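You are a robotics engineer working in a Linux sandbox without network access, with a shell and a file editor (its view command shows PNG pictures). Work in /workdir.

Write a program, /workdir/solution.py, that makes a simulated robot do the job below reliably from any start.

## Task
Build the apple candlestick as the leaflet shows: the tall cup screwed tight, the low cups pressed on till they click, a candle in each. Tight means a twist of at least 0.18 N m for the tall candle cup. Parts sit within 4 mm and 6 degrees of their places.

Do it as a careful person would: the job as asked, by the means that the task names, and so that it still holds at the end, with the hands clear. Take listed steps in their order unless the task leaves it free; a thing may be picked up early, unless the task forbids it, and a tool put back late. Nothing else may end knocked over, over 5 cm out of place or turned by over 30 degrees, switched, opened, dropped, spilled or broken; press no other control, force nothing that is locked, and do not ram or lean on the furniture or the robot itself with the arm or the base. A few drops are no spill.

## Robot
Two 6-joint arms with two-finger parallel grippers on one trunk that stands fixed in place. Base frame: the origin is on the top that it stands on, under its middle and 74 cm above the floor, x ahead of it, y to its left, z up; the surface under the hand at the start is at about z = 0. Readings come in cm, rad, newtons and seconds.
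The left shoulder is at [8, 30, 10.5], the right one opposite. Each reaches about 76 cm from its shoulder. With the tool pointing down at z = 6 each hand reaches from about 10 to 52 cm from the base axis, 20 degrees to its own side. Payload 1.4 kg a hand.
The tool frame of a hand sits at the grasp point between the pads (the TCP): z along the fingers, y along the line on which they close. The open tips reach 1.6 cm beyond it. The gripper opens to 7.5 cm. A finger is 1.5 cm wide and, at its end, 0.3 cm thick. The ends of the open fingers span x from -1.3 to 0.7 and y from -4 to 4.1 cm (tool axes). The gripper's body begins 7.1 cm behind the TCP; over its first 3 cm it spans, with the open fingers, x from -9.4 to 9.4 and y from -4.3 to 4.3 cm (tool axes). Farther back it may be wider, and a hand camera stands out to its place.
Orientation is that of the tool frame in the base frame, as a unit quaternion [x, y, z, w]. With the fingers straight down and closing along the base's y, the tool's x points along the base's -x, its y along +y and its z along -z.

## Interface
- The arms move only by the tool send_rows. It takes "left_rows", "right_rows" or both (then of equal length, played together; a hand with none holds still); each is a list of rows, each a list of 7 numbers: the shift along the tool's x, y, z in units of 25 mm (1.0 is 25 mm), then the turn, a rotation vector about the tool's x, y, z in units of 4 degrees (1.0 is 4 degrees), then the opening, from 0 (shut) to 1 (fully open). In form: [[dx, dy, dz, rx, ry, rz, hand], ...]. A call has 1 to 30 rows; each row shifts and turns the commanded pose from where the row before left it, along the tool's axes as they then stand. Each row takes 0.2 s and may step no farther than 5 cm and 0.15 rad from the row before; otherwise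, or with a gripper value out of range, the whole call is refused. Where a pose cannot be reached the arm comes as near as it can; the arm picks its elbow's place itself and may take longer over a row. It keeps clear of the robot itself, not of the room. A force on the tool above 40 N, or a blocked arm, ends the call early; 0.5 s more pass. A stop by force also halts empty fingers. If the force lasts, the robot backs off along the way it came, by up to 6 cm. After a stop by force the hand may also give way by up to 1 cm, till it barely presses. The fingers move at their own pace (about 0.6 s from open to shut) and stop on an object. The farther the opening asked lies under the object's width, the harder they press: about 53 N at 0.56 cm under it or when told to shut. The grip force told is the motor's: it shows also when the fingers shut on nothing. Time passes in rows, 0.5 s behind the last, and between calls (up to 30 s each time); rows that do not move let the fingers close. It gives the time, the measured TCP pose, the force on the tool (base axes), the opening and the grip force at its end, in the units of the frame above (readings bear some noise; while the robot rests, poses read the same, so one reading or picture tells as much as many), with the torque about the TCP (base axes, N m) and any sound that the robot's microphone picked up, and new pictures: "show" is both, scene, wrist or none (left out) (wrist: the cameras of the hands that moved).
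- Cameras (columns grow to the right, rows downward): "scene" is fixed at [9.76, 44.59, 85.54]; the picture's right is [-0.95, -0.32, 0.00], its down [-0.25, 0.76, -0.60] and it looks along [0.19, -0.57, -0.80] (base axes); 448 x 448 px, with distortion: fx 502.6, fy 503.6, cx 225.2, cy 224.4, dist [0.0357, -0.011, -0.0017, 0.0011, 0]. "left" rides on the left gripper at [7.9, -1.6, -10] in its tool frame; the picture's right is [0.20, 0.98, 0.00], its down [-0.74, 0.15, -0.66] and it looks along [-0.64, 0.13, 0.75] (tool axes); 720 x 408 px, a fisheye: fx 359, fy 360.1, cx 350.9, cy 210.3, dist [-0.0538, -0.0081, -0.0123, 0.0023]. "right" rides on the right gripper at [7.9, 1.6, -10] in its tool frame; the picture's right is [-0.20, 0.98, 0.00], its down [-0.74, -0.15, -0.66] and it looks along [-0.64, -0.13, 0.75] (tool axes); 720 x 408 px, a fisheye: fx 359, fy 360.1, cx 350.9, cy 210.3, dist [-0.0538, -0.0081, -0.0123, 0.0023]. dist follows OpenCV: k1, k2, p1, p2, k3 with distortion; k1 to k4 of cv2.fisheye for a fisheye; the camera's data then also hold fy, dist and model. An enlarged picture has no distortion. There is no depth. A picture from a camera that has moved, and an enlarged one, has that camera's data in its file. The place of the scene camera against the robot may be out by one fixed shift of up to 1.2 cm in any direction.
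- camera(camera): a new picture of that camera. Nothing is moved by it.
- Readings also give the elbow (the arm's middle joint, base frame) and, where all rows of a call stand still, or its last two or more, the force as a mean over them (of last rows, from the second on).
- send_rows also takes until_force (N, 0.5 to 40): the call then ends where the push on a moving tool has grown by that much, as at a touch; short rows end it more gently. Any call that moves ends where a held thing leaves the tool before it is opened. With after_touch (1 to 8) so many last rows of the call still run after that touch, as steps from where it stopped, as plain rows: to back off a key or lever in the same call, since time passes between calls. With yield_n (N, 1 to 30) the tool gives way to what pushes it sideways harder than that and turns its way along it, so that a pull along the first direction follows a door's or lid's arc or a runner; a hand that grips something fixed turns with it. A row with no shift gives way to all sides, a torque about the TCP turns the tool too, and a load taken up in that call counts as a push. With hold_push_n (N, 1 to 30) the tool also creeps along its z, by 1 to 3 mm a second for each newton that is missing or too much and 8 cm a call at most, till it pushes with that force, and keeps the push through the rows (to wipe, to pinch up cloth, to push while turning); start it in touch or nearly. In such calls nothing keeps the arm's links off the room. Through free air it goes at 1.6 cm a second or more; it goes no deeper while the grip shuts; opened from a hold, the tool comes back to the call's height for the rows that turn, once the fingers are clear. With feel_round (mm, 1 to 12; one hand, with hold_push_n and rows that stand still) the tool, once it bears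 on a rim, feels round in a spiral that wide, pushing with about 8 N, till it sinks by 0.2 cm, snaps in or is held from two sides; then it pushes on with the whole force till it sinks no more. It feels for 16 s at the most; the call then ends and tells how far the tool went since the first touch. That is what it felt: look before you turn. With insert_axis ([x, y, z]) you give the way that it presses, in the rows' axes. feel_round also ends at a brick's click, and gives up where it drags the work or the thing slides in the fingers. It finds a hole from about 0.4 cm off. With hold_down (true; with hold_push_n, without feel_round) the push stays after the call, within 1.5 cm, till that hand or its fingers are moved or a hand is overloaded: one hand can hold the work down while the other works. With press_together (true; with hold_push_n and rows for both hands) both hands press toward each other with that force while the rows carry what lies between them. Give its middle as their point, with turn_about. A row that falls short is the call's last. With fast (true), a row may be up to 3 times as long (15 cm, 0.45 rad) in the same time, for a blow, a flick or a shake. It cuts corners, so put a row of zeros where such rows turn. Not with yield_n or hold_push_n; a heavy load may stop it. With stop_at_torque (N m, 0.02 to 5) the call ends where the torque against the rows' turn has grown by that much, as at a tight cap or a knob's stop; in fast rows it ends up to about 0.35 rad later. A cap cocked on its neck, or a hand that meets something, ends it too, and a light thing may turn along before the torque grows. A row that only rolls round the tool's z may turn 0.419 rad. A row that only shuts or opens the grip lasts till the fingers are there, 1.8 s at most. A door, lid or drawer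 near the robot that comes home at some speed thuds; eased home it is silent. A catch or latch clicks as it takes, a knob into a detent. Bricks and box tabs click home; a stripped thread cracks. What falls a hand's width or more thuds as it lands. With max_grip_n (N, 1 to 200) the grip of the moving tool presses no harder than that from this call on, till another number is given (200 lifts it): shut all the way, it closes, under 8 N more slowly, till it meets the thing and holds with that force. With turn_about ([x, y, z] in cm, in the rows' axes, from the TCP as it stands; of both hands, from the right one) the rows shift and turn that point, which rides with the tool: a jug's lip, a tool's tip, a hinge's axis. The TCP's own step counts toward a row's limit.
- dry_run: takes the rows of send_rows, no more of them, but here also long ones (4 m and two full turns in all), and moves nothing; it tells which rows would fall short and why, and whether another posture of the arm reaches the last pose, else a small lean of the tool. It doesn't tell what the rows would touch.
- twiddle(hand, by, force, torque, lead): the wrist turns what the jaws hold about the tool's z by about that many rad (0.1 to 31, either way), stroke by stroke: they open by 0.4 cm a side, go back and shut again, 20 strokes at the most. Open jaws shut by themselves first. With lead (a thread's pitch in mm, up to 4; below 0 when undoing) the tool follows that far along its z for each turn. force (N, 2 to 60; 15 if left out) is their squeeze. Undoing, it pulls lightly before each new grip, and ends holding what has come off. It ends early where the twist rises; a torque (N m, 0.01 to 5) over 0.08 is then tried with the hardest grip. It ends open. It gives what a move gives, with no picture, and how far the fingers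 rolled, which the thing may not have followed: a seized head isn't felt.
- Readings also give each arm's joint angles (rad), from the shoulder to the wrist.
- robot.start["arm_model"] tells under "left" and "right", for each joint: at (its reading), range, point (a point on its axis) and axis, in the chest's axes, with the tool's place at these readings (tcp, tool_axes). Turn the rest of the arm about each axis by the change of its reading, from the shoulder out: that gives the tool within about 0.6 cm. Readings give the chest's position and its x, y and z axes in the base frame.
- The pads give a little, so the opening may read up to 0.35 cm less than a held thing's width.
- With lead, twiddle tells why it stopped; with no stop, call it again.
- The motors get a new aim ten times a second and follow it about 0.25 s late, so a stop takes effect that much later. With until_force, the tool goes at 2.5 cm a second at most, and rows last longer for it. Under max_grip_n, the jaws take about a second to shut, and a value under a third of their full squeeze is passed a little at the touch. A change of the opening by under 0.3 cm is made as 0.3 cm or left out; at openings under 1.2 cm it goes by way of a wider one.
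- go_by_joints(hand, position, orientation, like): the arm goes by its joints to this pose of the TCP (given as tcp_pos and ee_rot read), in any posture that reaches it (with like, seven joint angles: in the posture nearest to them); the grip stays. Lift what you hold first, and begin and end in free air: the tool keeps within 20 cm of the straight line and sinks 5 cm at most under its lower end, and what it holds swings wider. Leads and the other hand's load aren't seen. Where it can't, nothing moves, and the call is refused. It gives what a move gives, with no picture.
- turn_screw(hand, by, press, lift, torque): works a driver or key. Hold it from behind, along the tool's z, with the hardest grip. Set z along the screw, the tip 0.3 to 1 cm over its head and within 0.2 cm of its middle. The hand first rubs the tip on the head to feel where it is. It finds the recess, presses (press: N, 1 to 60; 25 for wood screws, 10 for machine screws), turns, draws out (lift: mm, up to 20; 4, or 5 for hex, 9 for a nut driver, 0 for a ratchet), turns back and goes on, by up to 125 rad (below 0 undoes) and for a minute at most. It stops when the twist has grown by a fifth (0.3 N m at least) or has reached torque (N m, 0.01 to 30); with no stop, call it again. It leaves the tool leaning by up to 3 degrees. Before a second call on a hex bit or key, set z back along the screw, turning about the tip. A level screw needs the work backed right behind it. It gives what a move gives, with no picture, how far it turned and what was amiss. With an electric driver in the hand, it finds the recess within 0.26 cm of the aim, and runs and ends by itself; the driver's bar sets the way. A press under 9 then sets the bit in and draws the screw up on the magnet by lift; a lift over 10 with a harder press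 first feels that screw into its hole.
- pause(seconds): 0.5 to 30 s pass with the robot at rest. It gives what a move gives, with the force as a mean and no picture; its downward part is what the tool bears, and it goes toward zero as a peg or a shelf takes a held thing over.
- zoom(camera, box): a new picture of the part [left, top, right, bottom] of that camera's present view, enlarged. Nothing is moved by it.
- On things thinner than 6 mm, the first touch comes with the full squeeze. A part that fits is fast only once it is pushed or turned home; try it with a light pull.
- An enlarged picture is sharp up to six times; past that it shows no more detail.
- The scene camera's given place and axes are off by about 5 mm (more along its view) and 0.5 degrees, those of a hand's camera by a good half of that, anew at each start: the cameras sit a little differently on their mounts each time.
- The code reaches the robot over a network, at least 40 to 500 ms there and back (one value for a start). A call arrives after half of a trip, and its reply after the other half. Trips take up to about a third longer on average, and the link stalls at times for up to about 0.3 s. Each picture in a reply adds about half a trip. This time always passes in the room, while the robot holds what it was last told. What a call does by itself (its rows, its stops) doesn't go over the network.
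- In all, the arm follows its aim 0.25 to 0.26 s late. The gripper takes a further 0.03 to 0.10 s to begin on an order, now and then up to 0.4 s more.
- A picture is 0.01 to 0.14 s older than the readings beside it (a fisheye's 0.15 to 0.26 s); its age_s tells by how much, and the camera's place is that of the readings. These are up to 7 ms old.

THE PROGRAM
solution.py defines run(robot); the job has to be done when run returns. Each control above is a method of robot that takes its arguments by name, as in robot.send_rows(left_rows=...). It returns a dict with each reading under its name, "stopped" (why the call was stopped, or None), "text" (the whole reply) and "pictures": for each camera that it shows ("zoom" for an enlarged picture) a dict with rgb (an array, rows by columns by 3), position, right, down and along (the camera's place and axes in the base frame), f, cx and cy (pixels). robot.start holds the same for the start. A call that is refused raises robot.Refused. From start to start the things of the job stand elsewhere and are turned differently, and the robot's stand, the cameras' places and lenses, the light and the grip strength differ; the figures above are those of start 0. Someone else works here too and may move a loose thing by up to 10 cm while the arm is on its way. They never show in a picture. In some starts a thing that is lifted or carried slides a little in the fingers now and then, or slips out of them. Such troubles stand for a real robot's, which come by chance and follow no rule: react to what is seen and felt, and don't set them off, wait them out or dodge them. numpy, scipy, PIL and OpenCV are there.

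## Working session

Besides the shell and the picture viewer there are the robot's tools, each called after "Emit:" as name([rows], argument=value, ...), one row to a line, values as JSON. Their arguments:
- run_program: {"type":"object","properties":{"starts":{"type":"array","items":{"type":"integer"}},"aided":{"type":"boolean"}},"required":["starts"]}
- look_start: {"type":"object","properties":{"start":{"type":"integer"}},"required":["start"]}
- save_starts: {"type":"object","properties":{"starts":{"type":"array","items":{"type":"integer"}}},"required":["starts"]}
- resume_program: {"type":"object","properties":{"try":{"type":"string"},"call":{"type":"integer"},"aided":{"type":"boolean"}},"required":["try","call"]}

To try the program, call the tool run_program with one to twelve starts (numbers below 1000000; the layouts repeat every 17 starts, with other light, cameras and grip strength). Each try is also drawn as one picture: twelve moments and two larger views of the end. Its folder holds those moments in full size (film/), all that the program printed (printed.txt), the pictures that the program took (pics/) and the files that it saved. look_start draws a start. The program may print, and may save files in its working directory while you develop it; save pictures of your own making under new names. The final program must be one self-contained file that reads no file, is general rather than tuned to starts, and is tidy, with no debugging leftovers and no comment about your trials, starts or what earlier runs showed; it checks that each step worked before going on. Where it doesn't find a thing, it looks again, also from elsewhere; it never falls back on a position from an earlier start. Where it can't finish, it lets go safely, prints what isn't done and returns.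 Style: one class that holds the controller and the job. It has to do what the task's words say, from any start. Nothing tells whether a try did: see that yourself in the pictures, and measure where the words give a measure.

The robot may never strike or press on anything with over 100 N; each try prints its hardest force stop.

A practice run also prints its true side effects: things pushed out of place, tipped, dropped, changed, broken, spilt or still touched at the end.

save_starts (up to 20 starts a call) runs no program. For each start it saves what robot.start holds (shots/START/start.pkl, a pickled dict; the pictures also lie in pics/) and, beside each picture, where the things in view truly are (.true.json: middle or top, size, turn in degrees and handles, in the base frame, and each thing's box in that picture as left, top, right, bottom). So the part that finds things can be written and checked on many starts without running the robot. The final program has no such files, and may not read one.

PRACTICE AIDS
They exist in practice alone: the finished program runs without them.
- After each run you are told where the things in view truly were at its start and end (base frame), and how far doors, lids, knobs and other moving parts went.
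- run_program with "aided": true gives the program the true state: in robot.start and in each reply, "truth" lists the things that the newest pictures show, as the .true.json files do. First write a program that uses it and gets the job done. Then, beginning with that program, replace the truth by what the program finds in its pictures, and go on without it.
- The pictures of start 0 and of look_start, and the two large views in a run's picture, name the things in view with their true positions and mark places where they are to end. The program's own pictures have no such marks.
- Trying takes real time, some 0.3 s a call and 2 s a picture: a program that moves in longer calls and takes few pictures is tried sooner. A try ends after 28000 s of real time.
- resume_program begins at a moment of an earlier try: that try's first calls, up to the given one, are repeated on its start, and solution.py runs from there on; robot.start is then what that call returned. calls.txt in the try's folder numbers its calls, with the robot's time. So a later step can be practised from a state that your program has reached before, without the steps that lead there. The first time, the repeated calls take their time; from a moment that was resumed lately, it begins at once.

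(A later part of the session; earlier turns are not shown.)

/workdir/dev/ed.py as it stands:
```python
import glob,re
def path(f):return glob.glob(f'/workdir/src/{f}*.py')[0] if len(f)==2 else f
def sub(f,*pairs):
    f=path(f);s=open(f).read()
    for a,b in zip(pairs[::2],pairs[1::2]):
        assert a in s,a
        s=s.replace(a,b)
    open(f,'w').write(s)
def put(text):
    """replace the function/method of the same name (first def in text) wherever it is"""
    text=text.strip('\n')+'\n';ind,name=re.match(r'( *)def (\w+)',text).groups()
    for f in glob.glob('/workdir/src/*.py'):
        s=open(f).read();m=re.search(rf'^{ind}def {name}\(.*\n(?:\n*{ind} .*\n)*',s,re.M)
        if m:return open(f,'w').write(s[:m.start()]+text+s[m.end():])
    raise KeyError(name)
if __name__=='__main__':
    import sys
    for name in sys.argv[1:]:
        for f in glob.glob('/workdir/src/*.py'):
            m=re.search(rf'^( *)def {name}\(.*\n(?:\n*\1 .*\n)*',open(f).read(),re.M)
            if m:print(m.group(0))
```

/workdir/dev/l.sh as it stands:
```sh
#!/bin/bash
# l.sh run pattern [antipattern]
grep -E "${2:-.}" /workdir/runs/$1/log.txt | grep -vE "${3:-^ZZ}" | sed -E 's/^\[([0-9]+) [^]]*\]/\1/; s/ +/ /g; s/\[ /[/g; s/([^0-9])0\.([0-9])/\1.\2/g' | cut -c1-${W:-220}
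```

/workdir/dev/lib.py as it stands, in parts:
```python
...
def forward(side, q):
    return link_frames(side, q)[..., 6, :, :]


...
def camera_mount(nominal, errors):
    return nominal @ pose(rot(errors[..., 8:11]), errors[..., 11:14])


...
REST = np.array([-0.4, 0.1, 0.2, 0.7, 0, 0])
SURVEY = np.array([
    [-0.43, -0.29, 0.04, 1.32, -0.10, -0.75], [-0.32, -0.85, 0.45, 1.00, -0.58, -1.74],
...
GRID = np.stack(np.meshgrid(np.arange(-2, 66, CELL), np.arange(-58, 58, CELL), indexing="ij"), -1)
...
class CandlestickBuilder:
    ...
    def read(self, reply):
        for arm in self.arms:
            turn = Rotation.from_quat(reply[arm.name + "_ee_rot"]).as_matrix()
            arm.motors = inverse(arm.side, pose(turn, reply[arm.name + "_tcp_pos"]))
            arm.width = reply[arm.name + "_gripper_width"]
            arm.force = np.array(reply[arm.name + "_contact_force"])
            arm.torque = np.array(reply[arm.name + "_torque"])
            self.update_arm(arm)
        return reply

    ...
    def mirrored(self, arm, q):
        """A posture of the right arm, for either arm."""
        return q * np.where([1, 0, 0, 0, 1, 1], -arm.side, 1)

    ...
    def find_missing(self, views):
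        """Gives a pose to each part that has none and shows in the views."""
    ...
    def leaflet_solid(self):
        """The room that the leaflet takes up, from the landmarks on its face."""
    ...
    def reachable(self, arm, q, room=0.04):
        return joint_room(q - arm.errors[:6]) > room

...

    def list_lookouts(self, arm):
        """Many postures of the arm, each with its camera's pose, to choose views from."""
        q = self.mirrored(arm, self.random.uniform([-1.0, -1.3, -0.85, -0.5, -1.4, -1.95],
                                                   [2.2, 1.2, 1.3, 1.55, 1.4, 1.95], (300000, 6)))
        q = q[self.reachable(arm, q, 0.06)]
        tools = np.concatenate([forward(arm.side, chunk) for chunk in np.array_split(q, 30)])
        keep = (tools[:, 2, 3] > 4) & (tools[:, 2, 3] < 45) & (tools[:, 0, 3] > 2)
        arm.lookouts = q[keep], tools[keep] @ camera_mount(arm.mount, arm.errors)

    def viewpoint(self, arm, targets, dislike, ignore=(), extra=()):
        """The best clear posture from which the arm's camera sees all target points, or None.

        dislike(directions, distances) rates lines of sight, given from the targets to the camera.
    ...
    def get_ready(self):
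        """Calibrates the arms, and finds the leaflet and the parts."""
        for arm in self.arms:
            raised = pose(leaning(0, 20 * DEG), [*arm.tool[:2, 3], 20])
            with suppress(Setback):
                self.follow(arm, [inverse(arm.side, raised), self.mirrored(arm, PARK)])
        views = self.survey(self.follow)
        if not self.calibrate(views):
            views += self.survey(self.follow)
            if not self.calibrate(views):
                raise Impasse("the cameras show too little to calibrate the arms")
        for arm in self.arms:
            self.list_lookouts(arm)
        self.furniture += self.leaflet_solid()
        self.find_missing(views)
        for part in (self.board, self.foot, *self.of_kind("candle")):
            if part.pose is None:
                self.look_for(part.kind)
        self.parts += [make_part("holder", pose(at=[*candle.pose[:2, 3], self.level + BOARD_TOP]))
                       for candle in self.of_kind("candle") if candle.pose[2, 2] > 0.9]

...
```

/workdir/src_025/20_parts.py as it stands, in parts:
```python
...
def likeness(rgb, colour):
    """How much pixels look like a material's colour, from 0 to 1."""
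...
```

Emit:
run_program(starts=[34,35,36,37,38,40,42,43,46,48,49,50])

```text
start 34: the simulator could not run this start; take another

start 35: the simulator could not run this start; take another

start 36: the simulator could not run this start; take another

start 37: the program ran to its end; ended at 3166 s after 1265 calls; force stops 0; side effects: none; picture: runs/027_start37/film.png
truly, at the start (base frame, cm): candlestick foot middle [38.0, 2.0, 9.1], turned -90.0 degrees; red apple bead middle [30.0, 27.3, 3.5], turned -166.0 degrees; long candle arm middle [44.5, 22.0, 2.5], turned -90.0 degrees; yellow apple bead middle [13.8, -10.1, 2.3], turned -121.0 degrees; short candle arm middle [37.5, 22.0, 2.5], turned -90.0 degrees; short candle middle [38.5, -12.0, 6.2], turned -90.0 degrees; short candle middle [38.5, -17.5, 6.2], turned -90.0 degrees; short candle middle [38.5, -23.0, 6.2], turned -90.0 degrees; short candle middle [44.5, -14.7, 6.2], turned -90.0 degrees; short candle middle [44.5, -20.2, 6.2], turned -90.0 degrees; tall candle cup middle [47.0, -24.5, 2.9], turned 105.0 degrees; low candle cup middle [34.0, -11.0, 2.9], turned 87.0 degrees; low candle cup middle [33.0, -16.5, 2.9], turned -90.0 degrees; low candle cup middle [23.1, 6.6, 2.9], turned -40.0 degrees; low candle cup middle [24.5, -26.3, 2.9], turned -98.0 degrees; candlestick work board middle [36.0, 2.0, 1.5], turned -90.0 degrees
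truly, at the end (base frame, cm): candlestick foot middle [38.0, 1.8, 9.1], turned -94.0 degrees; red apple bead middle [38.0, 1.8, 5.7], turned 146.0 degrees; long candle arm middle [38.0, 1.8, 9.2], turned -95.0 degrees; yellow apple bead middle [38.0, 1.8, 11.9], turned -173.0 degrees; short candle arm middle [38.1, 1.8, 15.4], turned -6.0 degrees; short candle middle [31.9, 2.4, 22.2], turned -125.0 degrees; short candle middle [38.9, 10.6, 16.0], turned -126.0 degrees; short candle middle [44.3, 1.2, 22.2], turned -94.0 degrees; short candle middle [37.2, -7.0, 16.0], turned -84.0 degrees; short candle middle [38.0, 1.8, 23.9], turned -94.0 degrees; tall candle cup middle [38.0, 1.8, 18.3], turned -132.0 degrees; low candle cup middle [31.9, 2.4, 17.5], turned 97.0 degrees; low candle cup middle [38.8, 10.6, 11.3], turned -55.0 degrees; low candle cup middle [44.2, 1.2, 17.5], turned -31.0 degrees; low candle cup middle [37.2, -6.9, 11.3], turned -37.0 degrees; candlestick leaflet middle [63.6, 9.1, 13.3], turned -86.0 degrees

start 38: the program ran to its end; ended at 2779 s after 896 calls; force stops 0; side effects: none; picture: runs/027_start38/film.png
truly, at the start (base frame, cm): candlestick foot middle [37.8, 3.4, 9.1], turned -89.0 degrees; red apple bead middle [24.2, 34.7, 3.5], turned 37.0 degrees; long candle arm middle [44.0, 23.5, 2.5], turned -89.0 degrees; yellow apple bead middle [25.0, 19.6, 3.5], turned -94.0 degrees; short candle arm middle [37.0, 23.3, 2.5], turned -89.0 degrees; short candle middle [38.5, -10.6, 6.2], turned -89.0 degrees; short candle middle [38.6, -16.1, 6.2], turned -89.0 degrees; short candle middle [38.7, -21.6, 6.2], turned -89.0 degrees; short candle middle [44.5, -13.2, 6.2], turned -89.0 degrees; short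 candle middle [44.6, -18.7, 6.2], turned -89.0 degrees; tall candle cup middle [26.9, -30.3, 2.4], turned -70.0 degrees; low candle cup middle [33.0, -8.2, 2.9], turned -89.0 degrees; low candle cup middle [33.1, -15.2, 2.9], turned -89.0 degrees; low candle cup middle [27.2, -15.0, 2.9], turned 120.0 degrees; low candle cup middle [21.4, 1.6, 1.7], turned -173.0 degrees; candlestick work board middle [35.8, 3.3, 1.5], turned -89.0 degrees
truly, at the end (base frame, cm): candlestick foot middle [37.8, 3.3, 9.1], turned -89.0 degrees; red apple bead middle [37.9, 3.4, 5.7], turned -4.0 degrees; long candle arm middle [40.9, 23.8, 2.5], turned -89.0 degrees; yellow apple bead middle [16.4, -8.1, 2.3], turned 161.0 degrees; short candle arm middle [37.0, 23.3, 2.5], turned -89.0 degrees; short candle middle [38.5, -10.6, 6.2], turned -89.0 degrees; short candle middle [38.6, -16.1, 6.2], turned -89.0 degrees; short candle middle [38.7, -21.6, 6.2], turned -89.0 degrees; short candle middle [44.5, -13.3, 6.2], turned -89.0 degrees; short candle middle [44.6, -18.8, 6.2], turned -89.0 degrees; tall candle cup middle [26.9, -30.3, 2.3], turned -70.0 degrees; low candle cup middle [33.0, -8.2, 2.9], turned -89.0 degrees; low candle cup middle [33.1, -15.2, 2.9], turned -89.0 degrees; low candle cup middle [27.2, -15.0, 2.9], turned 120.0 degrees; low candle cup middle [27.2, -4.5, 2.9], turned 18.0 degrees; candlestick work board middle [35.8, 3.3, 1.5], turned -89.0 degrees
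Traceback (most recent call last):
  File "solution.py", line 2077, in guarded
    try:f()
        ~^^
  File "solution.py", line 2090, in job
    try:b.build();b.save('end')
        ~~~~~~~^^
  File "solution.py", line 1951, in build
    self.add_all(*STACK, "low cup", "candle")
    ~~~~~~~~~~~~^^^^^^^^^^^^^^^^^^^^^^^^^^^^^
  File "solution.py", line 1932, in add_all
    self.add(kind)
    ~~~~~~~~^^^^^^
  File "solution.py", line 1927, in add
    raise Impasse(f"the {kind} wouldn't go on")
<run_path>.Impasse: the long bar wouldn't go on

start 40: the simulator could not run this start; take another

start 42: the simulator could not run this start; take another

start 43: the simulator could not run this start; take another

start 46: the simulator could not run this start; take another

start 48: the program did not end by itself; ended at 154 s after 58 calls; force stops 0; side effects: none; picture: runs/027_start48/film.png
truly, at the start (base frame, cm): candlestick foot middle [33.0, 7.0, 9.1], turned -90.0 degrees; red apple bead middle [16.0, 37.9, 2.6], turned 11.0 degrees; long candle arm middle [43.4, 6.6, 2.5], turned 89.0 degrees; yellow apple bead middle [10.1, 14.5, 2.3], turned -100.0 degrees; short candle arm middle [32.5, 27.0, 2.5], turned -90.0 degrees; short candle middle [33.5, -7.0, 6.2], turned -90.0 degrees; short candle middle [33.5, -12.5, 6.2], turned -90.0 degrees; short candle middle [33.5, -18.0, 6.2], turned -90.0 degrees; short candle middle [39.5, -9.7, 6.2], turned -90.0 degrees; short candle middle [39.5, -15.2, 6.2], turned -90.0 degrees; tall candle cup middle [35.7, -24.0, 2.9], turned 14.0 degrees; low candle cup middle [28.0, -4.5, 2.9], turned -90.0 degrees; low candle cup middle [28.0, -11.5, 2.9], turned -90.0 degrees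; low candle cup middle [16.3, -3.4, 1.8], turned -48.0 degrees; low candle cup middle [16.7, -15.1, 1.7], turned -50.0 degrees; candlestick leaflet middle [57.4, 15.2, 13.3], turned -93.0 degrees
truly, at the end (base frame, cm): candlestick foot middle [33.0, 7.0, 9.1], turned -90.0 degrees; red apple bead middle [16.0, 37.9, 2.6], turned 11.0 degrees; long candle arm middle [43.4, 6.6, 2.5], turned 89.0 degrees; yellow apple bead middle [10.1, 14.5, 2.3], turned -100.0 degrees; short candle arm middle [32.5, 27.0, 2.5], turned -90.0 degrees; short candle middle [33.5, -7.0, 6.2], turned -90.0 degrees; short candle middle [33.5, -12.5, 6.2], turned -90.0 degrees; short candle middle [33.5, -18.0, 6.2], turned -90.0 degrees; short candle middle [39.5, -9.7, 6.2], turned -90.0 degrees; short candle middle [39.5, -15.2, 6.2], turned -90.0 degrees; tall candle cup middle [35.7, -24.0, 2.9], turned 14.0 degrees; low candle cup middle [28.0, -4.5, 2.9], turned -90.0 degrees; low candle cup middle [16.3, -3.4, 1.8], turned -48.0 degrees; candlestick work board middle [31.0, 7.0, 1.5], turned -90.0 degrees

start 49: the simulator could not run this start; take another

start 50: the simulator could not run this start; take another
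```

```bash
cd /workdir; for d in runs/027_*; do echo $d $(ls $d | wc -l) "$(tail -1 $d/log.txt 2>/dev/null| cut -c1-80)" "$(tail -2 $d/printed.txt 2>/dev/null | cut -c1-100)"; done; free -m; cat /sys/fs/cgroup/memory.max /sys/fs/cgroup/memory.peak /sys/fs/cgroup/memory.events 2>/dev/null; df -h /workdir /tmp | cat; du -sh runs; nproc
```

```text
runs/027_start34 5 [58 167s 661r] search ((low cup [ 31.48 -21.96   2.77] 0.54) (low cup [ 31.62 -1 
runs/027_start35 5 [58 157s 453r] search ((red bead [26.89 24.55  3.37] 0.69) (red bead [26.87 24.5 
runs/027_start36 5 [58 175s 483r] search ((red bead [ 3.4  10.82  2.77] 0.53) (red bead [ 3.45 10.7 
runs/027_start37 339 [1265 3166s 5006r] FINISHED 
runs/027_start38 123  <run_path>.Impasse: the long bar wouldn't go on
runs/027_start40 5 [58 169s 470r] search ((red bead [13.52 22.19  1.9 ] 0.58) (red bead [13.51 22.1 
runs/027_start42 5 [58 154s 642r] search ((long bar [44.32 17.76  1.86] 0.62) (long bar [35.88 11.7 
runs/027_start43 5 [58 172s 670r] search ((long bar [44.28 11.61  2.01] 0.58) (long bar [ 46.84 -28 
runs/027_start46 5 [58 158s 474r] search ((red bead [26.32 26.94  3.77] 0.57) (red bead [26.39 27.0 
runs/027_start48 8 [58 154s 216r] search ((red bead [17.67 37.65  2.51] 0.64) (red bead [17.53 37.5 
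runs/027_start49 6 [58 154s 877r] SAVED red bead 
runs/027_start50 5 [58 158s 461r] search ((red bead [22.52 24.42  4.02] 0.63) (red bead [22.59 24.3 
               total        used        free      shared  buff/cache   available
Mem:            3984         373        3393          13         453        3611
Swap:              0           0           0
Filesystem      Size  Used Avail Use% Mounted on
/dev/vda        252G  8.7G   73G  11% /
/dev/vda        252G  8.7G   73G  11% /
7.3G	runs
2
```

```bash
cd /workdir; cat src/50_calibration.py; W=150 dev/l.sh 027_start38 "raise|TEXT|REFUS|regrip|plan|inspect|search|gripped|set down" | head -36
```

```text
    # ------------------------------------------------------------ calibration

    def features(self, view):
        """Rays and descriptors of the view's landmarks, leaving out the robot's arms."""
        grey = cv2.cvtColor(view.rgb, cv2.COLOR_RGB2GRAY)
        sift = cv2.SIFT_create(1800, contrastThreshold=0.015, enable_precise_upscale=True)
        found, words = sift.detectAndCompute(grey, cv2.erode(view.valid, np.ones((15, 15))))
        if not found:
            return np.zeros((0, 2)), np.zeros((0, 128), np.float32)
        rays = (np.array([point.pt for point in found]) - view.centre) / view.f
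        far = apply(view.pose, 200 * np.c_[rays, np.ones(len(rays))])
        keep = ~hidden(view.pose[:3, 3], far, view.robot, grow=0.5)
        return rays[keep], np.sqrt(words / words.sum(1, keepdims=True))[keep]

    def landmark_tracks(self, views):
        """Sightings (view, landmark, ray) of the landmarks that several views share."""
        features = [self.features(view) for view in views]
        parent = {}

        def root(key):
            while parent.setdefault(key, key) != key:
                key = parent[key]
            return key

        for i, j in combinations(range(len(views)), 2):
            (rays_i, words_i), (rays_j, words_j) = features[i], features[j]
            if min(len(rays_i), len(rays_j)) < 20:
                continue
            likeness = words_i @ words_j.T
            a, b = np.arange(len(rays_i)), likeness.argmax(1)
            best, mutual = likeness[a, b], likeness.argmax(0)[b] == a
            likeness[a, b] = 0
            good = mutual & (1 - best < 0.55 * (1 - likeness.max(1)))
            out_i = unit(np.c_[rays_i[a], np.ones(len(a))]) @ views[i].pose[:3, :3].T
            out_j = unit(np.c_[rays_j[b], np.ones(len(a))]) @ views[j].pose[:3, :3].T
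            across = unit(np.cross(views[i].pose[:3, 3] - views[j].pose[:3, 3], out_i))
            good &= abs((across * out_j).sum(1)) < 0.25
            a, b = a[good], b[good]
            if len(a) < 14:
                continue
            _, agree = cv2.findEssentialMat(rays_i[a], rays_j[b], np.eye(3), cv2.USAC_FAST, 0.999, 0.003)
            if agree is not None and agree.sum() >= 12:
                for k in np.flatnonzero(agree):
                    parent[root((i, a[k]))] = root((j, b[k]))
        groups = {}
        for key in list(parent):
            groups.setdefault(root(key), []).append(key)
        tracks = [group for group in groups.values() if 3 <= len(group) == len({i for i, _ in group})]
        return [(i, n, features[i][0][k]) for n, track in enumerate(tracks) for i, k in track]

    def camera_model(self, views, unknowns):
        """The views' camera poses and their derivatives by the scaled errors and joint plays."""
        count = len(ERROR_MEAN)
        poses, slopes = [], np.zeros((len(views), 6, len(unknowns)))
        for i, view in enumerate(views):
            own = np.r_[np.arange(count) + count * (view.arm.side < 0), 2 * count + 6 * i + np.arange(6)]
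            trial = unknowns[own] + 1e-3 * np.eye(len(own) + 1, len(own), -1)
            errors = ERROR_MEAN + trial[:, :count] * ERROR_SPREAD
            q = view.motors + joint_error(view.arm.side, view.motors, errors) + trial[:, count:] * JOINT_PLAY
            camera = forward(view.arm.side, q) @ camera_mount(view.arm.mount, errors)
            change = np.c_[rotvec(inv(camera[0]) @ camera[1:]), camera[1:, :3, 3] - camera[0, :3, 3]]
            slopes[i][:, own] = change.T / 1e-3
            poses.append(camera[0])
        return np.array(poses), slopes.reshape(-1, len(unknowns))

    def calibrate(self, views):
        """Bundle adjustment of both arms' errors. Tells whether the views were enough for it."""
        sightings = self.landmark_tracks(views)
        if len(sightings) < 300:
            return False
        seen_in, mark, rays = (np.array(column) for column in zip(*sightings))
        first = np.unique(mark, return_index=True)[1]
        marks = np.c_[rays[first], np.full(len(first), 0.02)]
        homes = np.array([view.pose for view in views])[seen_in[first]]
        home, count = homes[mark], len(ERROR_MEAN)
        unknowns = np.zeros(2 * count + 6 * len(views))

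        def summed(index, values, size):
            out = np.zeros((size,) + values.shape[1:])
            np.add.at(out, index, values)
            return out

        for step in range(32):
            scale = max(0.0015, 0.1 * 0.78 ** step)
            poses, chain = self.camera_model(views, unknowns)
            back = poses[seen_in, :3, :3].transpose(0, 2, 1)
            basis = back @ np.stack([home[:, :3, 0], home[:, :3, 1], home[:, :3, 3] - poses[seen_in, :3, 3]], 2)
            point = (basis @ marks[mark, :, None] + back @ home[:, :3, 2:3])[..., 0]
            point[:, 2] = np.maximum(point[:, 2], 0.05)
            miss = point[:, :2] / point[:, 2:] - rays
            weight = (1 + (miss ** 2).sum(1) / scale ** 2) ** (-0.5 if step < 20 else -1) / scale
            lens = projection_slope(point) * weight[:, None, None]
            by_mark = lens @ basis
            by_view = lens @ np.concatenate([skew(point), -back * marks[mark, 2, None, None]], 2)
            pull = (miss * weight[:, None])[:, :, None]
            mark_pull = summed(mark, (by_mark * pull).sum(1), len(marks))
            view_pull = summed(seen_in, (by_view * pull).sum(1), len(views))
            mark_give = inv(summed(mark, by_mark.transpose(0, 2, 1) @ by_mark, len(marks)) + np.diag([10, 10, 1e4]))
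            view_hold = block_diag(*summed(seen_in, by_view.transpose(0, 2, 1) @ by_view, len(views)))
            link = np.zeros((len(views), len(marks), 6, 3))
            link[seen_in, mark] = by_view.transpose(0, 2, 1) @ by_mark
            eased, link = (m.transpose(0, 2, 1, 3).reshape(6 * len(views), -1) for m in (link @ mark_give, link))
            hold = chain.T @ (view_hold - eased @ link.T) @ chain + np.eye(len(unknowns))
            change = -np.linalg.solve(hold, chain.T @ (view_pull.ravel() - eased @ mark_pull.ravel()) + unknowns)
            unknowns += change
            marks -= (mark_give @ (mark_pull + (link.T @ (chain @ change)).reshape(-1, 3))[:, :, None])[..., 0]
            marks[:, 2] = np.clip(marks[:, 2], -0.0005, 0.15)

        fits = norm(miss, axis=1) < 0.004
        for arm, found in zip(self.arms, unknowns[:2 * count].reshape(2, count)):
            arm.errors = ERROR_MEAN + found * ERROR_SPREAD
            self.update_arm(arm)
        for view, camera in zip(views, poses):
            view.pose, view.robot = camera, self.robot_bodies(view.postures)
        near = (np.bincount(mark, fits) >= 3) & (marks[:, 2] > 0.01)
        local = np.c_[marks[near, :2], np.ones(near.sum())] / marks[near, 2:]
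        self.landmarks = apply(homes[near], local[:, None])[:, 0]
        doubt = np.sqrt(np.diag(inv(hold)))[:2 * count].reshape(2, count) * ERROR_SPREAD
        self.note("calib", len(marks), fits.mean(), np.bincount(seen_in, fits).astype(int), "doubt", doubt[:, :6] / DEG, doubt[:, 11:], "play", unknowns[2 * count:].reshape(-1, 6).std(0), *[(a.errors[:11] / DEG, a.errors[11:]) for a in self.arms])
        return fits.mean() > 0.6 and doubt[:, :6].max() < 0.6 * DEG

58 search ((board [36.03 4.07 -.6 ] .65) (board [37.02 -16.3 -.73] .31) (board [35.09 23.42 -.57] .38))
58 search ((foot [38.18 4.1 8.57] .62) (foot [38.2 4.08 8.56] .54) (foot [38.68 5.36 7.62] .32))
58 search ((candle [45.32 -12.25 5.67] .57) (candle [45.54 -17.73 5.64] .54) (candle [39.22 -9.85 5.78] .68) (candle [39.42 -15.34 5.77] .59) (candle 
58 search ((red bead [23.55 35.23 3.02] .60) (red bead [23.6 35.14 3.43] .62) (red bead [23.06 31.44 3.6 ] .13))
58 search ((low cup [27.96 -14.55 2.63] .58) (low cup [33.87 -14.57 2.54] .59) (yellow bead [24.78 19.78 3.47] .57) (yellow bead [24.8 19.9 3.37] .77)
58 search ((long bar [43.64 24.41 1.82] .54) (long bar [34.75 17.35 2.09] .00) (long bar [30.66 23.59 3. ] .04))
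58 search ((short bar [36.66 24.06 1.93] .49) (short bar [31.3 19.26 2.65] .00) (short bar [31.08 25.71 2.76] .00))
64 inspect red bead [.74 .82] [-.28 0. -.23] tilt 1.08
64 plan red bead left cost 2.46 from [23.32 35.14 3.2 ] lean 36.00 to [38.08 4.1 3.02] 3.20 5.40
72 gripped 5.22 5.40
114 plan long bar left cost 1.63 from [43.64 24.41 1.82] lean 42.00 to [37.78 3.95 7.46] 3.20 2.80
120 raise the long bar isn't where it was
134 search ((long bar [40.48 24.65 1.9 ] .60) (long bar [33.24 27.76 1.98] .00) (long bar [31.79 18.85 1.61] .00))
140 inspect long bar [.66 .67] [-.23 .04 .01] tilt 1.25
140 plan yellow bead left cost 7.17 from [24.8 19.9 3.37] lean 24.00 to [17.5 -8.5 -.48] 3.20 5.40
148 gripped 5.15 5.40
155 set down [-.07 .19 .43] [.1 1.3 4.8]
174 search ((yellow bead [17.16 -8.01 2.26] .67) (yellow bead [17.06 -7.92 1.92] .89) (yellow bead [17.18 -8. 2.28] .68))
183 inspect long bar [.65 .67] [.04 0. -.06] tilt 1.03
183 plan low cup left cost 7.06 from [21.74 1.84 1.56] lean 25.00 to [28. -4. .72] 3.20 2.70
192 gripped 2.51 2.70
199 set down [-.11 .02 .18] [-.3 .1 3.9]
215 search ((low cup [27.76 -4.09 2.49] .70) (low cup [15.77 -7.37 1.29] .00) (low cup [14.31 -8.63 .66] .04))
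224 inspect long bar [.62 .62] [.01 -.03 .03] tilt 1.12
224 plan low cup right cost 7.14 from [27.76 -4.09 2.49] lean 35.00 to [26.5 15.5 .72] 3.20 2.70
233 gripped 2.58 2.70
239 set down [-.16 -.18 -.04] [0. -1.5 2.8]
256 search ((low cup [26.22 15.21 2.69] .71) (low cup [15.75 -10.96 1.43] .25) (low cup [16.66 -5.2 3.91] .16))
261 inspect long bar [.62 .51] [.13 -.18 -.07] tilt 1.08
261 plan low cup left cost 7.12 from [26.22 15.21 2.69] lean 10.00 to [17.5 5. -.48] 3.20 2.70
268 gripped 2.60 2.70
274 set down [-.13 .15 .44] [-.3 .3 8.5]
291 search ((low cup [17.01 5.15 1.79] .59) (low cup [17.08 -9.27 1.81] .00) (low cup [35.82 -9.48 .68] .00))
296 inspect long bar [.66 .7 ] [-.15 .29 .09] tilt 1.16
296 plan low cup right cost 7.06 from [17.01 5.15 1.79] lean 20.00 to [17.5 5. -.48] 3.20 2.70
305 gripped 2.58 2.70
```

```bash
cd /workdir; dmesg 2>/dev/null | grep -i "killed process" | tail -3 | cut -c1-170; sed -n 1,59p src/25_fitting.py; sed -n 1,30p src/30_search.py; cat dev/f3.py; sed -n 1,25p src/00_geometry.py; python3 dev/ed.py likeness hidden distance
```

```text
# ---------------------------------------------------------------- fitting outlines to pictures

OFFSETS = np.arange(-11, 12)


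def reduced(view, level):
    """The view's picture, halved in size so many times."""
    if level not in view.maps:
        view.maps[level] = cv2.pyrDown(reduced(view, level - 1)) if level else cv2.GaussianBlur(view.rgb, (3, 3), 0.6)
    return view.maps[level]


def visible_outline(view, part, screens):
    """The part's outline in a view: points, outward directions, whether they are rims, and colours."""
    eye = view.pose[:3, 3]
    local_eye = (eye - part.pose[:3, 3]) @ part.pose[:3, :3]
    found = np.vstack([points for _, points in part.shape.outline])
    piece = np.repeat(np.arange(len(part.shape.outline)), [len(points) for _, points in part.shape.outline])
    sight = unit(local_eye - found[:, 0])
    facing = (np.einsum("nki,ni->nk", found[:, 2:], sight) > 0).sum(1)
    sharp = (found[:, 2] * found[:, 3]).sum(1) < 0.75
    keep = np.flatnonzero(((facing == 1) | (facing == 2) & sharp) & (abs((found[:, 1] * sight).sum(1)) < 0.96))
    pixels, depth = project(view, apply(part.pose, found[keep, 0]))
    keep = keep[(sample(view.valid, pixels[None])[0] > 0) & (depth > 2)]
    keep = keep[~hidden(local_eye, found[keep, 0] + 0.4 * sight[keep], part.shape.solids, -0.02)]
    keep = keep[~hidden(eye, apply(part.pose, found[keep, 0] + 0.8 * sight[keep]), screens)]
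    keep = keep[~hidden(eye, apply(part.pose, found[keep, 0]), view.robot, 0.2)]
    outward = np.cross(found[keep, 1], sight[keep])
    outward *= np.where((outward * found[keep, 2:].sum(1)).sum(1) < 0, -1, 1)[:, None]
    return apply(part.pose, found[keep, 0]), unit(outward) @ part.pose[:3, :3].T, facing[keep] == 1, piece[keep]


def edge_evidence(view, part, screens, step):
    """Looks across the part's outline in steps of about that length, for edges that run along it."""
    points, outward, rim, piece = visible_outline(view, part, screens)
    if len(points) < 8:
        return None
    pixels, depth = project(view, points)
    normal = unit((outward @ view.pose[:3, :3])[:, :2])
    stride = max(step * view.f / np.median(depth), 1.0)
    level = int(np.log2(stride) + 0.3)
    across = pixels[:, None] + stride * OFFSETS[:, None] * normal[:, None]
    along = 1.5 * stride * normal[:, None, ::-1] * [1, -1]
    strips = np.array([sample(reduced(view, level), (across + side * along) / 2 ** level) for side in (-1, 0, 1)])
    light = np.log(strips.astype(np.float32) + 25)
    slope = norm(np.gradient(light.mean(0), axis=1), axis=-1)
    clutter = norm(light[2] - light[0], axis=-1) / 3
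    before, here, after = slope[:, 2:-4], slope[:, 3:-3], slope[:, 4:-2]
    strength = here ** 2 / (here ** 2 + 0.035 ** 2 + 6 * clutter[:, 3:-3] ** 2) * ((here >= before) & (here > after))
    strength *= ndimage.minimum_filter1d(sample(view.valid, across), 5, axis=1)[:, 3:-3]
    favour = np.ones_like(strength)
    for k, (colour, _) in enumerate(part.shape.outline):
        if colour and (piece == k).any():
            like = likeness(strips[1, piece == k], colour)
            inner, outer = (like[:, 1:-5] + like[:, 2:-4]) / 2, (like[:, 4:-2] + like[:, 5:-1]) / 2
            favour[piece == k] = 0.3 + np.where(rim[piece == k, None], 0.7 * inner + 2 * np.maximum(inner - outer, 0),
                                                0.7 * np.maximum(inner, outer))
# ---------------------------------------------------------------- where to search for parts

CELL = 0.25
GRID = np.stack(np.meshgrid(np.arange(-2, 66, CELL), np.arange(-58, 58, CELL), indexing="ij"), -1)
ALL_TURNS = np.array([spin(Z, 2 * np.pi * k / count) @ spin(Y, tilt * DEG)
                      for tilt, count in [(0, 1), (30, 6), (58, 10), (80, 12), (105, 12), (130, 9), (155, 5), (180, 1)]
                      for k in range(count)])


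def colour_votes(views, screens):
    """A function that tells, over the table at some height, what share of the views see a colour there."""
    layers = []
    for view in views:
        rows, columns = view.valid.shape
        pixels = np.stack(np.meshgrid(np.arange(4, columns, 8), np.arange(4, rows, 8)), -1)
        rays = np.c_[(pixels.reshape(-1, 2) - view.centre) / view.f, np.ones(pixels.size // 2)]
        clear = ~hidden(view.pose[:3, 3], apply(view.pose, 80 * rays), view.robot + screens).reshape(pixels.shape[:2])
        layers.append(np.dstack([view.rgb, cv2.resize(clear.astype(np.uint8), (columns, rows)) & view.valid]))

    @lru_cache(2)
    def colours_at(height):
        plane = np.array([[0, CELL, GRID[0, 0, 0]], [CELL, 0, GRID[0, 0, 1]], [0, 0, height], Z])
        return [cv2.warpPerspective(layer, np.array([[view.f, 0, view.centre[0]], [0, view.f, view.centre[1]], Z])
                                    @ inv(view.pose)[:3] @ plane, GRID.shape[1::-1],
                                    flags=cv2.WARP_INVERSE_MAP | cv2.INTER_LINEAR) for view, layer in zip(views, layers)]

    @lru_cache(None)
    def votes(colour, height):
        seen = colours_at(height)
        total = sum(likeness(layer[..., :3], colour) * layer[..., 3] for layer in seen)
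from rect import *
import json
for s in [int(x) for x in sys.argv[1:]] or STARTS:
    b,V=survey(s);t=time.time();log=[];b.note=lambda *a:log.append(a)
    b.furniture+=b.leaflet_solid();b.find_missing(V);th=json.load(open(f'/workdir/shots/{s}/pics/000_scene.true.json'))['things']
    nm=lambda n:n.replace('apple ','').replace('candle arm','bar').replace('candle cup','cup').replace('short candle','candle').replace('candlestick ','').replace('work ','')
    P=[p for p in b.parts if p.pose is not None and p.kind!='board'];M=np.array([middle_of(p) for p in P])
    T=[min([x for x in th if nm(x['name'])==p.kind] or [dict(centre=m,tilt=-1)],key=lambda x:norm(x['centre']-m)) for p,m in zip(P,M)];C=np.array([x['centre'] for x in T])
    ok=norm(C-M,axis=1)<3;A=cv2.estimateAffinePartial2D(M[ok,:2].copy(),C[ok,:2].copy(),ransacReprojThreshold=.5)[0];M[:,:2]=M[:,:2]@A[:,:2].T+A[:,2];e=norm(C-M,axis=1)
    print(s,f'{time.time()-t:.0f}s med {np.median(e):.2f} z {np.median((M-C)[:,2]):.2f} missing',[p.kind for p in b.parts if p.pose is None])
    print('    rejected',[(k,round(float(c),2)) for l in log for k,m,c in l[1] if c>.3 and not any(p.pose is not None and norm(middle_of(p)-m)<2.4 for p in b.parts)])
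    for p,x,d in zip(P,T,e):
        tl=angle_between(p.pose[:3,2],Z)/DEG
        if d>.75 or abs(tl-x['tilt'])>6:print('    BAD',p.kind,middle_of(p),x['centre'],round(d,2),round(tl),x['tilt'])
    pickle.dump([(p.kind,p.pose) for p in b.parts],open(f'/workdir/dev/parts{s}.pkl','wb'))
"""Builds the apple candlestick with two arms.

The arms first calibrate themselves from their own pictures. Every part is then found by fitting
its outline in the hand cameras, taken with a planned grasp, lined up by sight and checked in place.
Lengths are in cm, angles in rad, forces in N and torques in N m; poses are 4 x 4 matrices.
"""
from contextlib import suppress
from functools import lru_cache
from itertools import combinations, product
from types import SimpleNamespace as Record

import cv2
import numpy as np
from numpy.linalg import inv, norm
from scipy import ndimage
from scipy.linalg import block_diag
from scipy.sparse.csgraph import dijkstra
from scipy.spatial import ConvexHull
from scipy.spatial.transform import Rotation

DEG = np.pi / 180
X, Y, Z = np.eye(3)


# ---------------------------------------------------------------- geometry
def likeness(rgb, colour):
    """How much pixels look like a material's colour, from 0 to 1."""
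    red, green, blue = np.moveaxis(rgb.astype(np.float32) + 4, -1, 0)
    if colour == "yellow":
        return ramp((green - blue) / red + 0.24 * ramp(green, 235, 255), 0.26, 0.38) * ramp(green / red, 1.12, 1.02)
    if colour == "red":
        return ramp((2 * green - blue) / red, 0.8, 0.68) * ramp(green / red, 0.8, 0.68)
    if colour == "green":
        return ramp(red / green, 0.85, 0.72)
    if colour == "wax":
        return ramp(abs(blue / green - 0.87), 0.14, 0.08) * ramp(abs(green / red - 0.95), 0.11, 0.07) * ramp(red, 55, 80)
    if colour == "iron":
        return ramp(abs(green / red - 1), 0.16, 0.08) * ramp(red, 150, 120)
    if colour == "brown":
        return ramp(abs(green / red - 0.76), 0.17, 0.11) * ramp((green - blue) / red, 0.28, 0.2)
    return np.ones_like(red)

def hidden(eye, points, solids, grow=0.0):
    """Which points the solids, grown by some length, hide from the eye."""
    out = np.zeros(len(points), bool)
    if not solids or not len(points):
        return out
    rays = points - eye
    centres = np.array([solid.centre for solid in solids]) - eye
    along = np.clip(unit(rays) @ centres.T, 0, None)
    near = (centres ** 2).sum(1) - along ** 2 < np.array([solid.radius + 2 * abs(grow) for solid in solids]) ** 2
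    for k in np.flatnonzero(near.any(0)):
        planes = solids[k].planes
        speed = rays[near[:, k]] @ planes[:, :3].T + 1e-12
        cut = (grow - planes[:, :3] @ eye - planes[:, 3]) / speed
        enter, leave = np.where(speed < 0, cut, 0).max(1), np.where(speed > 0, cut, 1).min(1)
        out[near[:, k]] |= np.maximum(enter, 0) < np.minimum(leave, 1)
    return out

def distance(points, solids, far=10.0):
    """Roughly how far each point is outside the solids (never too much), up to `far`."""
    flat = points.reshape(-1, 3)
    out = np.full(len(flat), far)
    low, high, square = flat.min(0), flat.max(0), (flat ** 2).sum(1)
    for solid in solids:
        reach = solid.radius + far
        if norm(solid.centre - np.clip(solid.centre, low, high)) < reach:
            near = np.flatnonzero(square - flat @ (2 * solid.centre) < reach ** 2 - solid.centre @ solid.centre)
            out[near] = np.minimum(out[near], (solid.planes[:, :3] @ flat[near].T + solid.planes[:, 3:]).max(0))
    return out.reshape(points.shape[:-1])
```

```bash
cd /workdir; rm -rf runs/00*/pics runs/01*/pics runs/02*/pics; cat src/05_solids.py | sed -n 1,45p; cat > dev/e32.py <<'E'
import sys;sys.path.insert(0,'/workdir/dev')
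from ed import *
put('''
    def list_lookouts(self, arm):
        """Many postures of the arm, each with its camera's pose, to choose views from."""
        postures, cameras = [], []
        for _ in range(100):
            q = self.mirrored(arm, self.random.uniform(*LOOKOUT_RANGE, (3000, 6)))
            tools = forward(arm.side, q)
            keep = self.reachable(arm, q, 0.06) & (tools[:, 2, 3] > 4) & (tools[:, 2, 3] < 45) & (tools[:, 0, 3] > 2)
            postures.append(q[keep])
            cameras.append(tools[keep] @ camera_mount(arm.mount, arm.errors))
        arm.lookouts = np.concatenate(postures), np.concatenate(cameras, dtype=np.float32)
''')
sub('10','SURVEY = np.array([','LOOKOUT_RANGE = [-1.0, -1.3, -0.85, -0.5, -1.4, -1.95], [2.2, 1.2, 1.3, 1.55, 1.4, 1.95]\nSURVEY = np.array([')
sub('30','    layers = []\n','    masks = []\n',
'layers.append(np.dstack([view.rgb, cv2.resize(clear.astype(np.uint8), (columns, rows)) & view.valid]))','masks.append(cv2.resize(clear.astype(np.uint8), (columns, rows)) & view.valid)',
'''        return [cv2.warpPerspective(layer, np.array([[view.f, 0, view.centre[0]], [0, view.f, view.centre[1]], Z])
                                    @ inv(view.pose)[:3] @ plane, GRID.shape[1::-1],
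                                    flags=cv2.WARP_INVERSE_MAP | cv2.INTER_LINEAR) for view, layer in zip(views, layers)]
''','''        seen = []
        for view, mask in zip(views, masks):
            lens = np.array([[view.f, 0, view.centre[0]], [0, view.f, view.centre[1]], Z])
            seen.append([cv2.warpPerspective(layer, lens @ inv(view.pose)[:3] @ plane, GRID.shape[1::-1],
                                             flags=cv2.WARP_INVERSE_MAP | cv2.INTER_LINEAR)
                         for layer in (view.rgb, mask)])
        return seen
''',
'''        total = sum(likeness(layer[..., :3], colour) * layer[..., 3] for layer in seen)
        return np.pad(total / (sum(layer[..., 3] for layer in seen) + 0.7), 160).astype(np.float32)
''','''        total = sum(likeness(rgb, colour) * mask for rgb, mask in seen)
        return np.pad(total / (sum(mask for _, mask in seen) + 0.7), 160).astype(np.float32)
''')
sub('80','''        for arm in self.arms:
            self.list_lookouts(arm)
        self.furniture += self.leaflet_solid()
        self.find_missing(views)
''','''        self.furniture += self.leaflet_solid()
        self.find_missing(views)
        views.clear()
        for arm in self.arms:
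            self.list_lookouts(arm)
''')
E
python3 dev/e32.py; python3 dev/build.py lib; sed -n 60,147p src/20_parts.py | grep -v '^$' | tail -75 | head -60
```

```text
def convex(points):
    """A convex solid, kept as its corners, its faces' planes and a sphere round it."""
    points = np.asarray(points, float)
    planes = ConvexHull(points).equations
    planes = planes[np.unique(planes.round(3), axis=0, return_index=True)[1]]
    centre = (points.min(0) + points.max(0)) / 2
    return Record(points=points, planes=planes, centre=centre, radius=norm(points - centre, axis=1).max())


def box(low, high):
    return convex(list(product(*zip(low, high))))


def ring(radius, height, count):
    angle = (np.arange(count) + 0.5) * 2 * np.pi / count
    return np.c_[radius * np.cos(angle), radius * np.sin(angle), np.full(count, height)]


def turned(profile, count=16):
    """A convex solid of revolution from (radius, height) pairs."""
    return convex(np.vstack([ring(radius, height, count) for radius, height in profile]))


def moved(solids, frame):
    back = inv(frame)
    return [Record(points=apply(frame, solid.points), planes=solid.planes @ back, radius=solid.radius,
                   centre=frame[:3, :3] @ solid.centre + frame[:3, 3]) for solid in solids]


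def distance(points, solids, far=10.0):
    """Roughly how far each point is outside the solids (never too much), up to `far`."""
    flat = points.reshape(-1, 3)
    out = np.full(len(flat), far)
    low, high, square = flat.min(0), flat.max(0), (flat ** 2).sum(1)
    for solid in solids:
        reach = solid.radius + far
        if norm(solid.centre - np.clip(solid.centre, low, high)) < reach:
            near = np.flatnonzero(square - flat @ (2 * solid.centre) < reach ** 2 - solid.centre @ solid.centre)
            out[near] = np.minimum(out[near], (solid.planes[:, :3] @ flat[near].T + solid.planes[:, 3:]).max(0))
    return out.reshape(points.shape[:-1])


def hidden(eye, points, solids, grow=0.0):
    """Which points the solids, grown by some length, hide from the eye."""
    out = np.zeros(len(points), bool)
               (1.35, flange + 0.3), (1.35, top), (1.2, top), (1.04, top - 0.16), (1.04, top - 0.25)]
    return make_shape([edges(profile, "yellow", 0.25)], [turned(profile[k:k + 2]) for k in (3, 5, 7)])
def bead_shape(colour):
    profile = [(1.2, 0), (2.05, 0.6), (2.6, 1.7), (2.7, 2.88), (2.35, 4.02), (1.5, 4.6)]
    return make_shape([edges([(1, 0), *profile, (1, 4.6)], colour, 0.25),
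                       edges([(0.78, 0.3), (0.78, 0.22), (0.98, 0), (1.1, 0)], colour, 0.2),
                       edges([(1, 4.6), (0.77, 4.6), (0.77, 4.5)], colour, 0.15)], [turned(profile)])
def bar_shape(length):
    pegs = np.array([[side * (length / 2 - 1.8), 0, BAR_THICKNESS] for side in (1, -1)])
    peg = [(0.38, 0), (0.38, 0.81), (0.29, 0.9)]
    outline = [edges([(0.1, 0), (1, 0), (1, BAR_THICKNESS), (0.1, BAR_THICKNESS)], "green", 0.6, 4, (length / 2, 1.4)),
               edges([(1, BAR_THICKNESS), (0.54, BAR_THICKNESS), (0.54, 0), (1, 0)], None, 0.2, 4)]
    outline += [edges([(0.5, 0), *peg, (0.1, 0.9)], "yellow", 0.2, at=at) for at in pegs]
    solids = [box([-length / 2, -1.4, 0], [length / 2, 1.4, BAR_THICKNESS])]
    return make_shape(outline, solids + [moved([turned(peg)], pose(at=at))[0] for at in pegs], pegs=pegs)
def foot_shape():
    disc = [(7, 0), (7, 0.7), (2.4, 2.2)]
    post = [(1, 2.2), (0.5, 2.2), (0.5, 14.38), (0.38, 14.5), (0.3, 14.5)]
    thread = [(0.38, 14.5), (0.38, 15.59), (0.31, 15.7)]
    return make_shape([edges([(6, 0), *disc, (2, 2.2)], "iron", 0.8, 96), edges(post, None, 0.25, 4),
                       edges([*thread, (0.1, 15.7)], None, 0.08)],
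                      [turned(disc, 24), box([-0.5, -0.5, 2.2], [0.5, 0.5, 14.4]), turned(thread)])
def candle_shape():
    profile = [(1, 0), (1, 8.85), (0.27, 10)]
    return make_shape([edges([(0.1, 0), *profile, (0.1, 10)], "wax", 0.25)], [turned(profile)])
BOARD_TOP, BAR_THICKNESS = 1.2, 1.6
SHAPES = {
    "board": make_shape([edges([(0.1, 0), (1, 0), (1, BOARD_TOP), (0.1, BOARD_TOP)], "brown", 1.5, 4, (32, 13))],
                        [box([-32, -13, -BOARD_TOP], [32, 13, BOARD_TOP])]),
    "holder": make_shape([edges([(2, 0), (1.7, 0), (1.7, 1.8), (1.07, 1.8), (1.07, 1.7)], None, 0.4)],
                         [turned([(1.7, 0), (1.7, 1.8)])]),
    "foot": foot_shape(), "red bead": bead_shape("red"), "yellow bead": bead_shape("yellow"),
    "long bar": bar_shape(21.2), "short bar": bar_shape(16.0),
    "tall cup": cup_shape(1.2, 2.8), "low cup": cup_shape(0.9, 1.1), "candle": candle_shape()}
def make_part(kind, frame):
    """A part. `place` is where it is being taken, `base` what it has been brought over or put on."""
    return Record(kind=kind, shape=SHAPES[kind], pose=frame, last_pose=None, members=[],
                  place=None, base=None, tries=0, felt_home=False, done=False)
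def copy_of(part, frame):
    return Record(**{**vars(part), "pose": frame})
def combined(members):
    """Several parts as one rigid part, in the frame of the first."""
    outline, solids = [], []
    for part in members:
        frame = inv(members[0].pose) @ part.pose
        outline += [(colour, points @ frame[:3, :3].T + np.outer([1, 0, 0, 0], frame[:3, 3]))
                    for colour, points in part.shape.outline]
        solids += moved(part.shape.solids, frame)
    return Record(**{**vars(members[0]), "shape": make_shape(outline, solids), "members": members})
def make_place(frame, base=None, entry=0.0, dislike=0.0, steep=0.3, beside=(), threaded=False, drop=0.0):
    """Where a part is or may go.
    It meets its base, if it has one, at `entry` above that pose. It is let go at `drop` above it.
    `steep` tells how much the hand should come from above; `beside` are parts that it must come close to.
    """
    return Record(pose=shifted(frame, drop * Z), base=base, bases=[base, *beside], drop=drop, entry=entry - drop,
                  seat=inv(base.pose) @ shifted(frame, drop * Z) if base else None, dislike=dislike, steep=steep,
                  rise=entry - drop + 1.5 if base else 3.0, threaded=threaded)
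def middle_of(part):
    return apply(part.pose, [part.shape.middle])[0]
KIT = ["board", "foot", "red bead", "long bar", "yellow bead", "short bar", "tall cup"] + ["low cup"] * 4 + ["candle"] * 5Traceback (most recent call last):
  File "/workdir/dev/e32.py", line 15, in <module>
    sub('10','SURVEY = np.array([','LOOKOUT_RANGE = [-1.0, -1.3, -0.85, -0.5, -1.4, -1.95], [2.2, 1.2, 1.3, 1.55, 1.4, 1.95]\nSURVEY = np.array([')
    ~~~^^^^^^^^^^^^^^^^^^^^^^^^^^^^^^^^^^^^^^^^^^^^^^^^^^^^^^^^^^^^^^^^^^^^^^^^^^^^^^^^^^^^^^^^^^^^^^^^^^^^^^^^^^^^^^^^^^^^^^^^^^^^^^^^^^^^^^^^^^^^
  File "/workdir/dev/ed.py", line 6, in sub
    assert a in s,a
           ^^^^^^
AssertionError: SURVEY = np.array([
```

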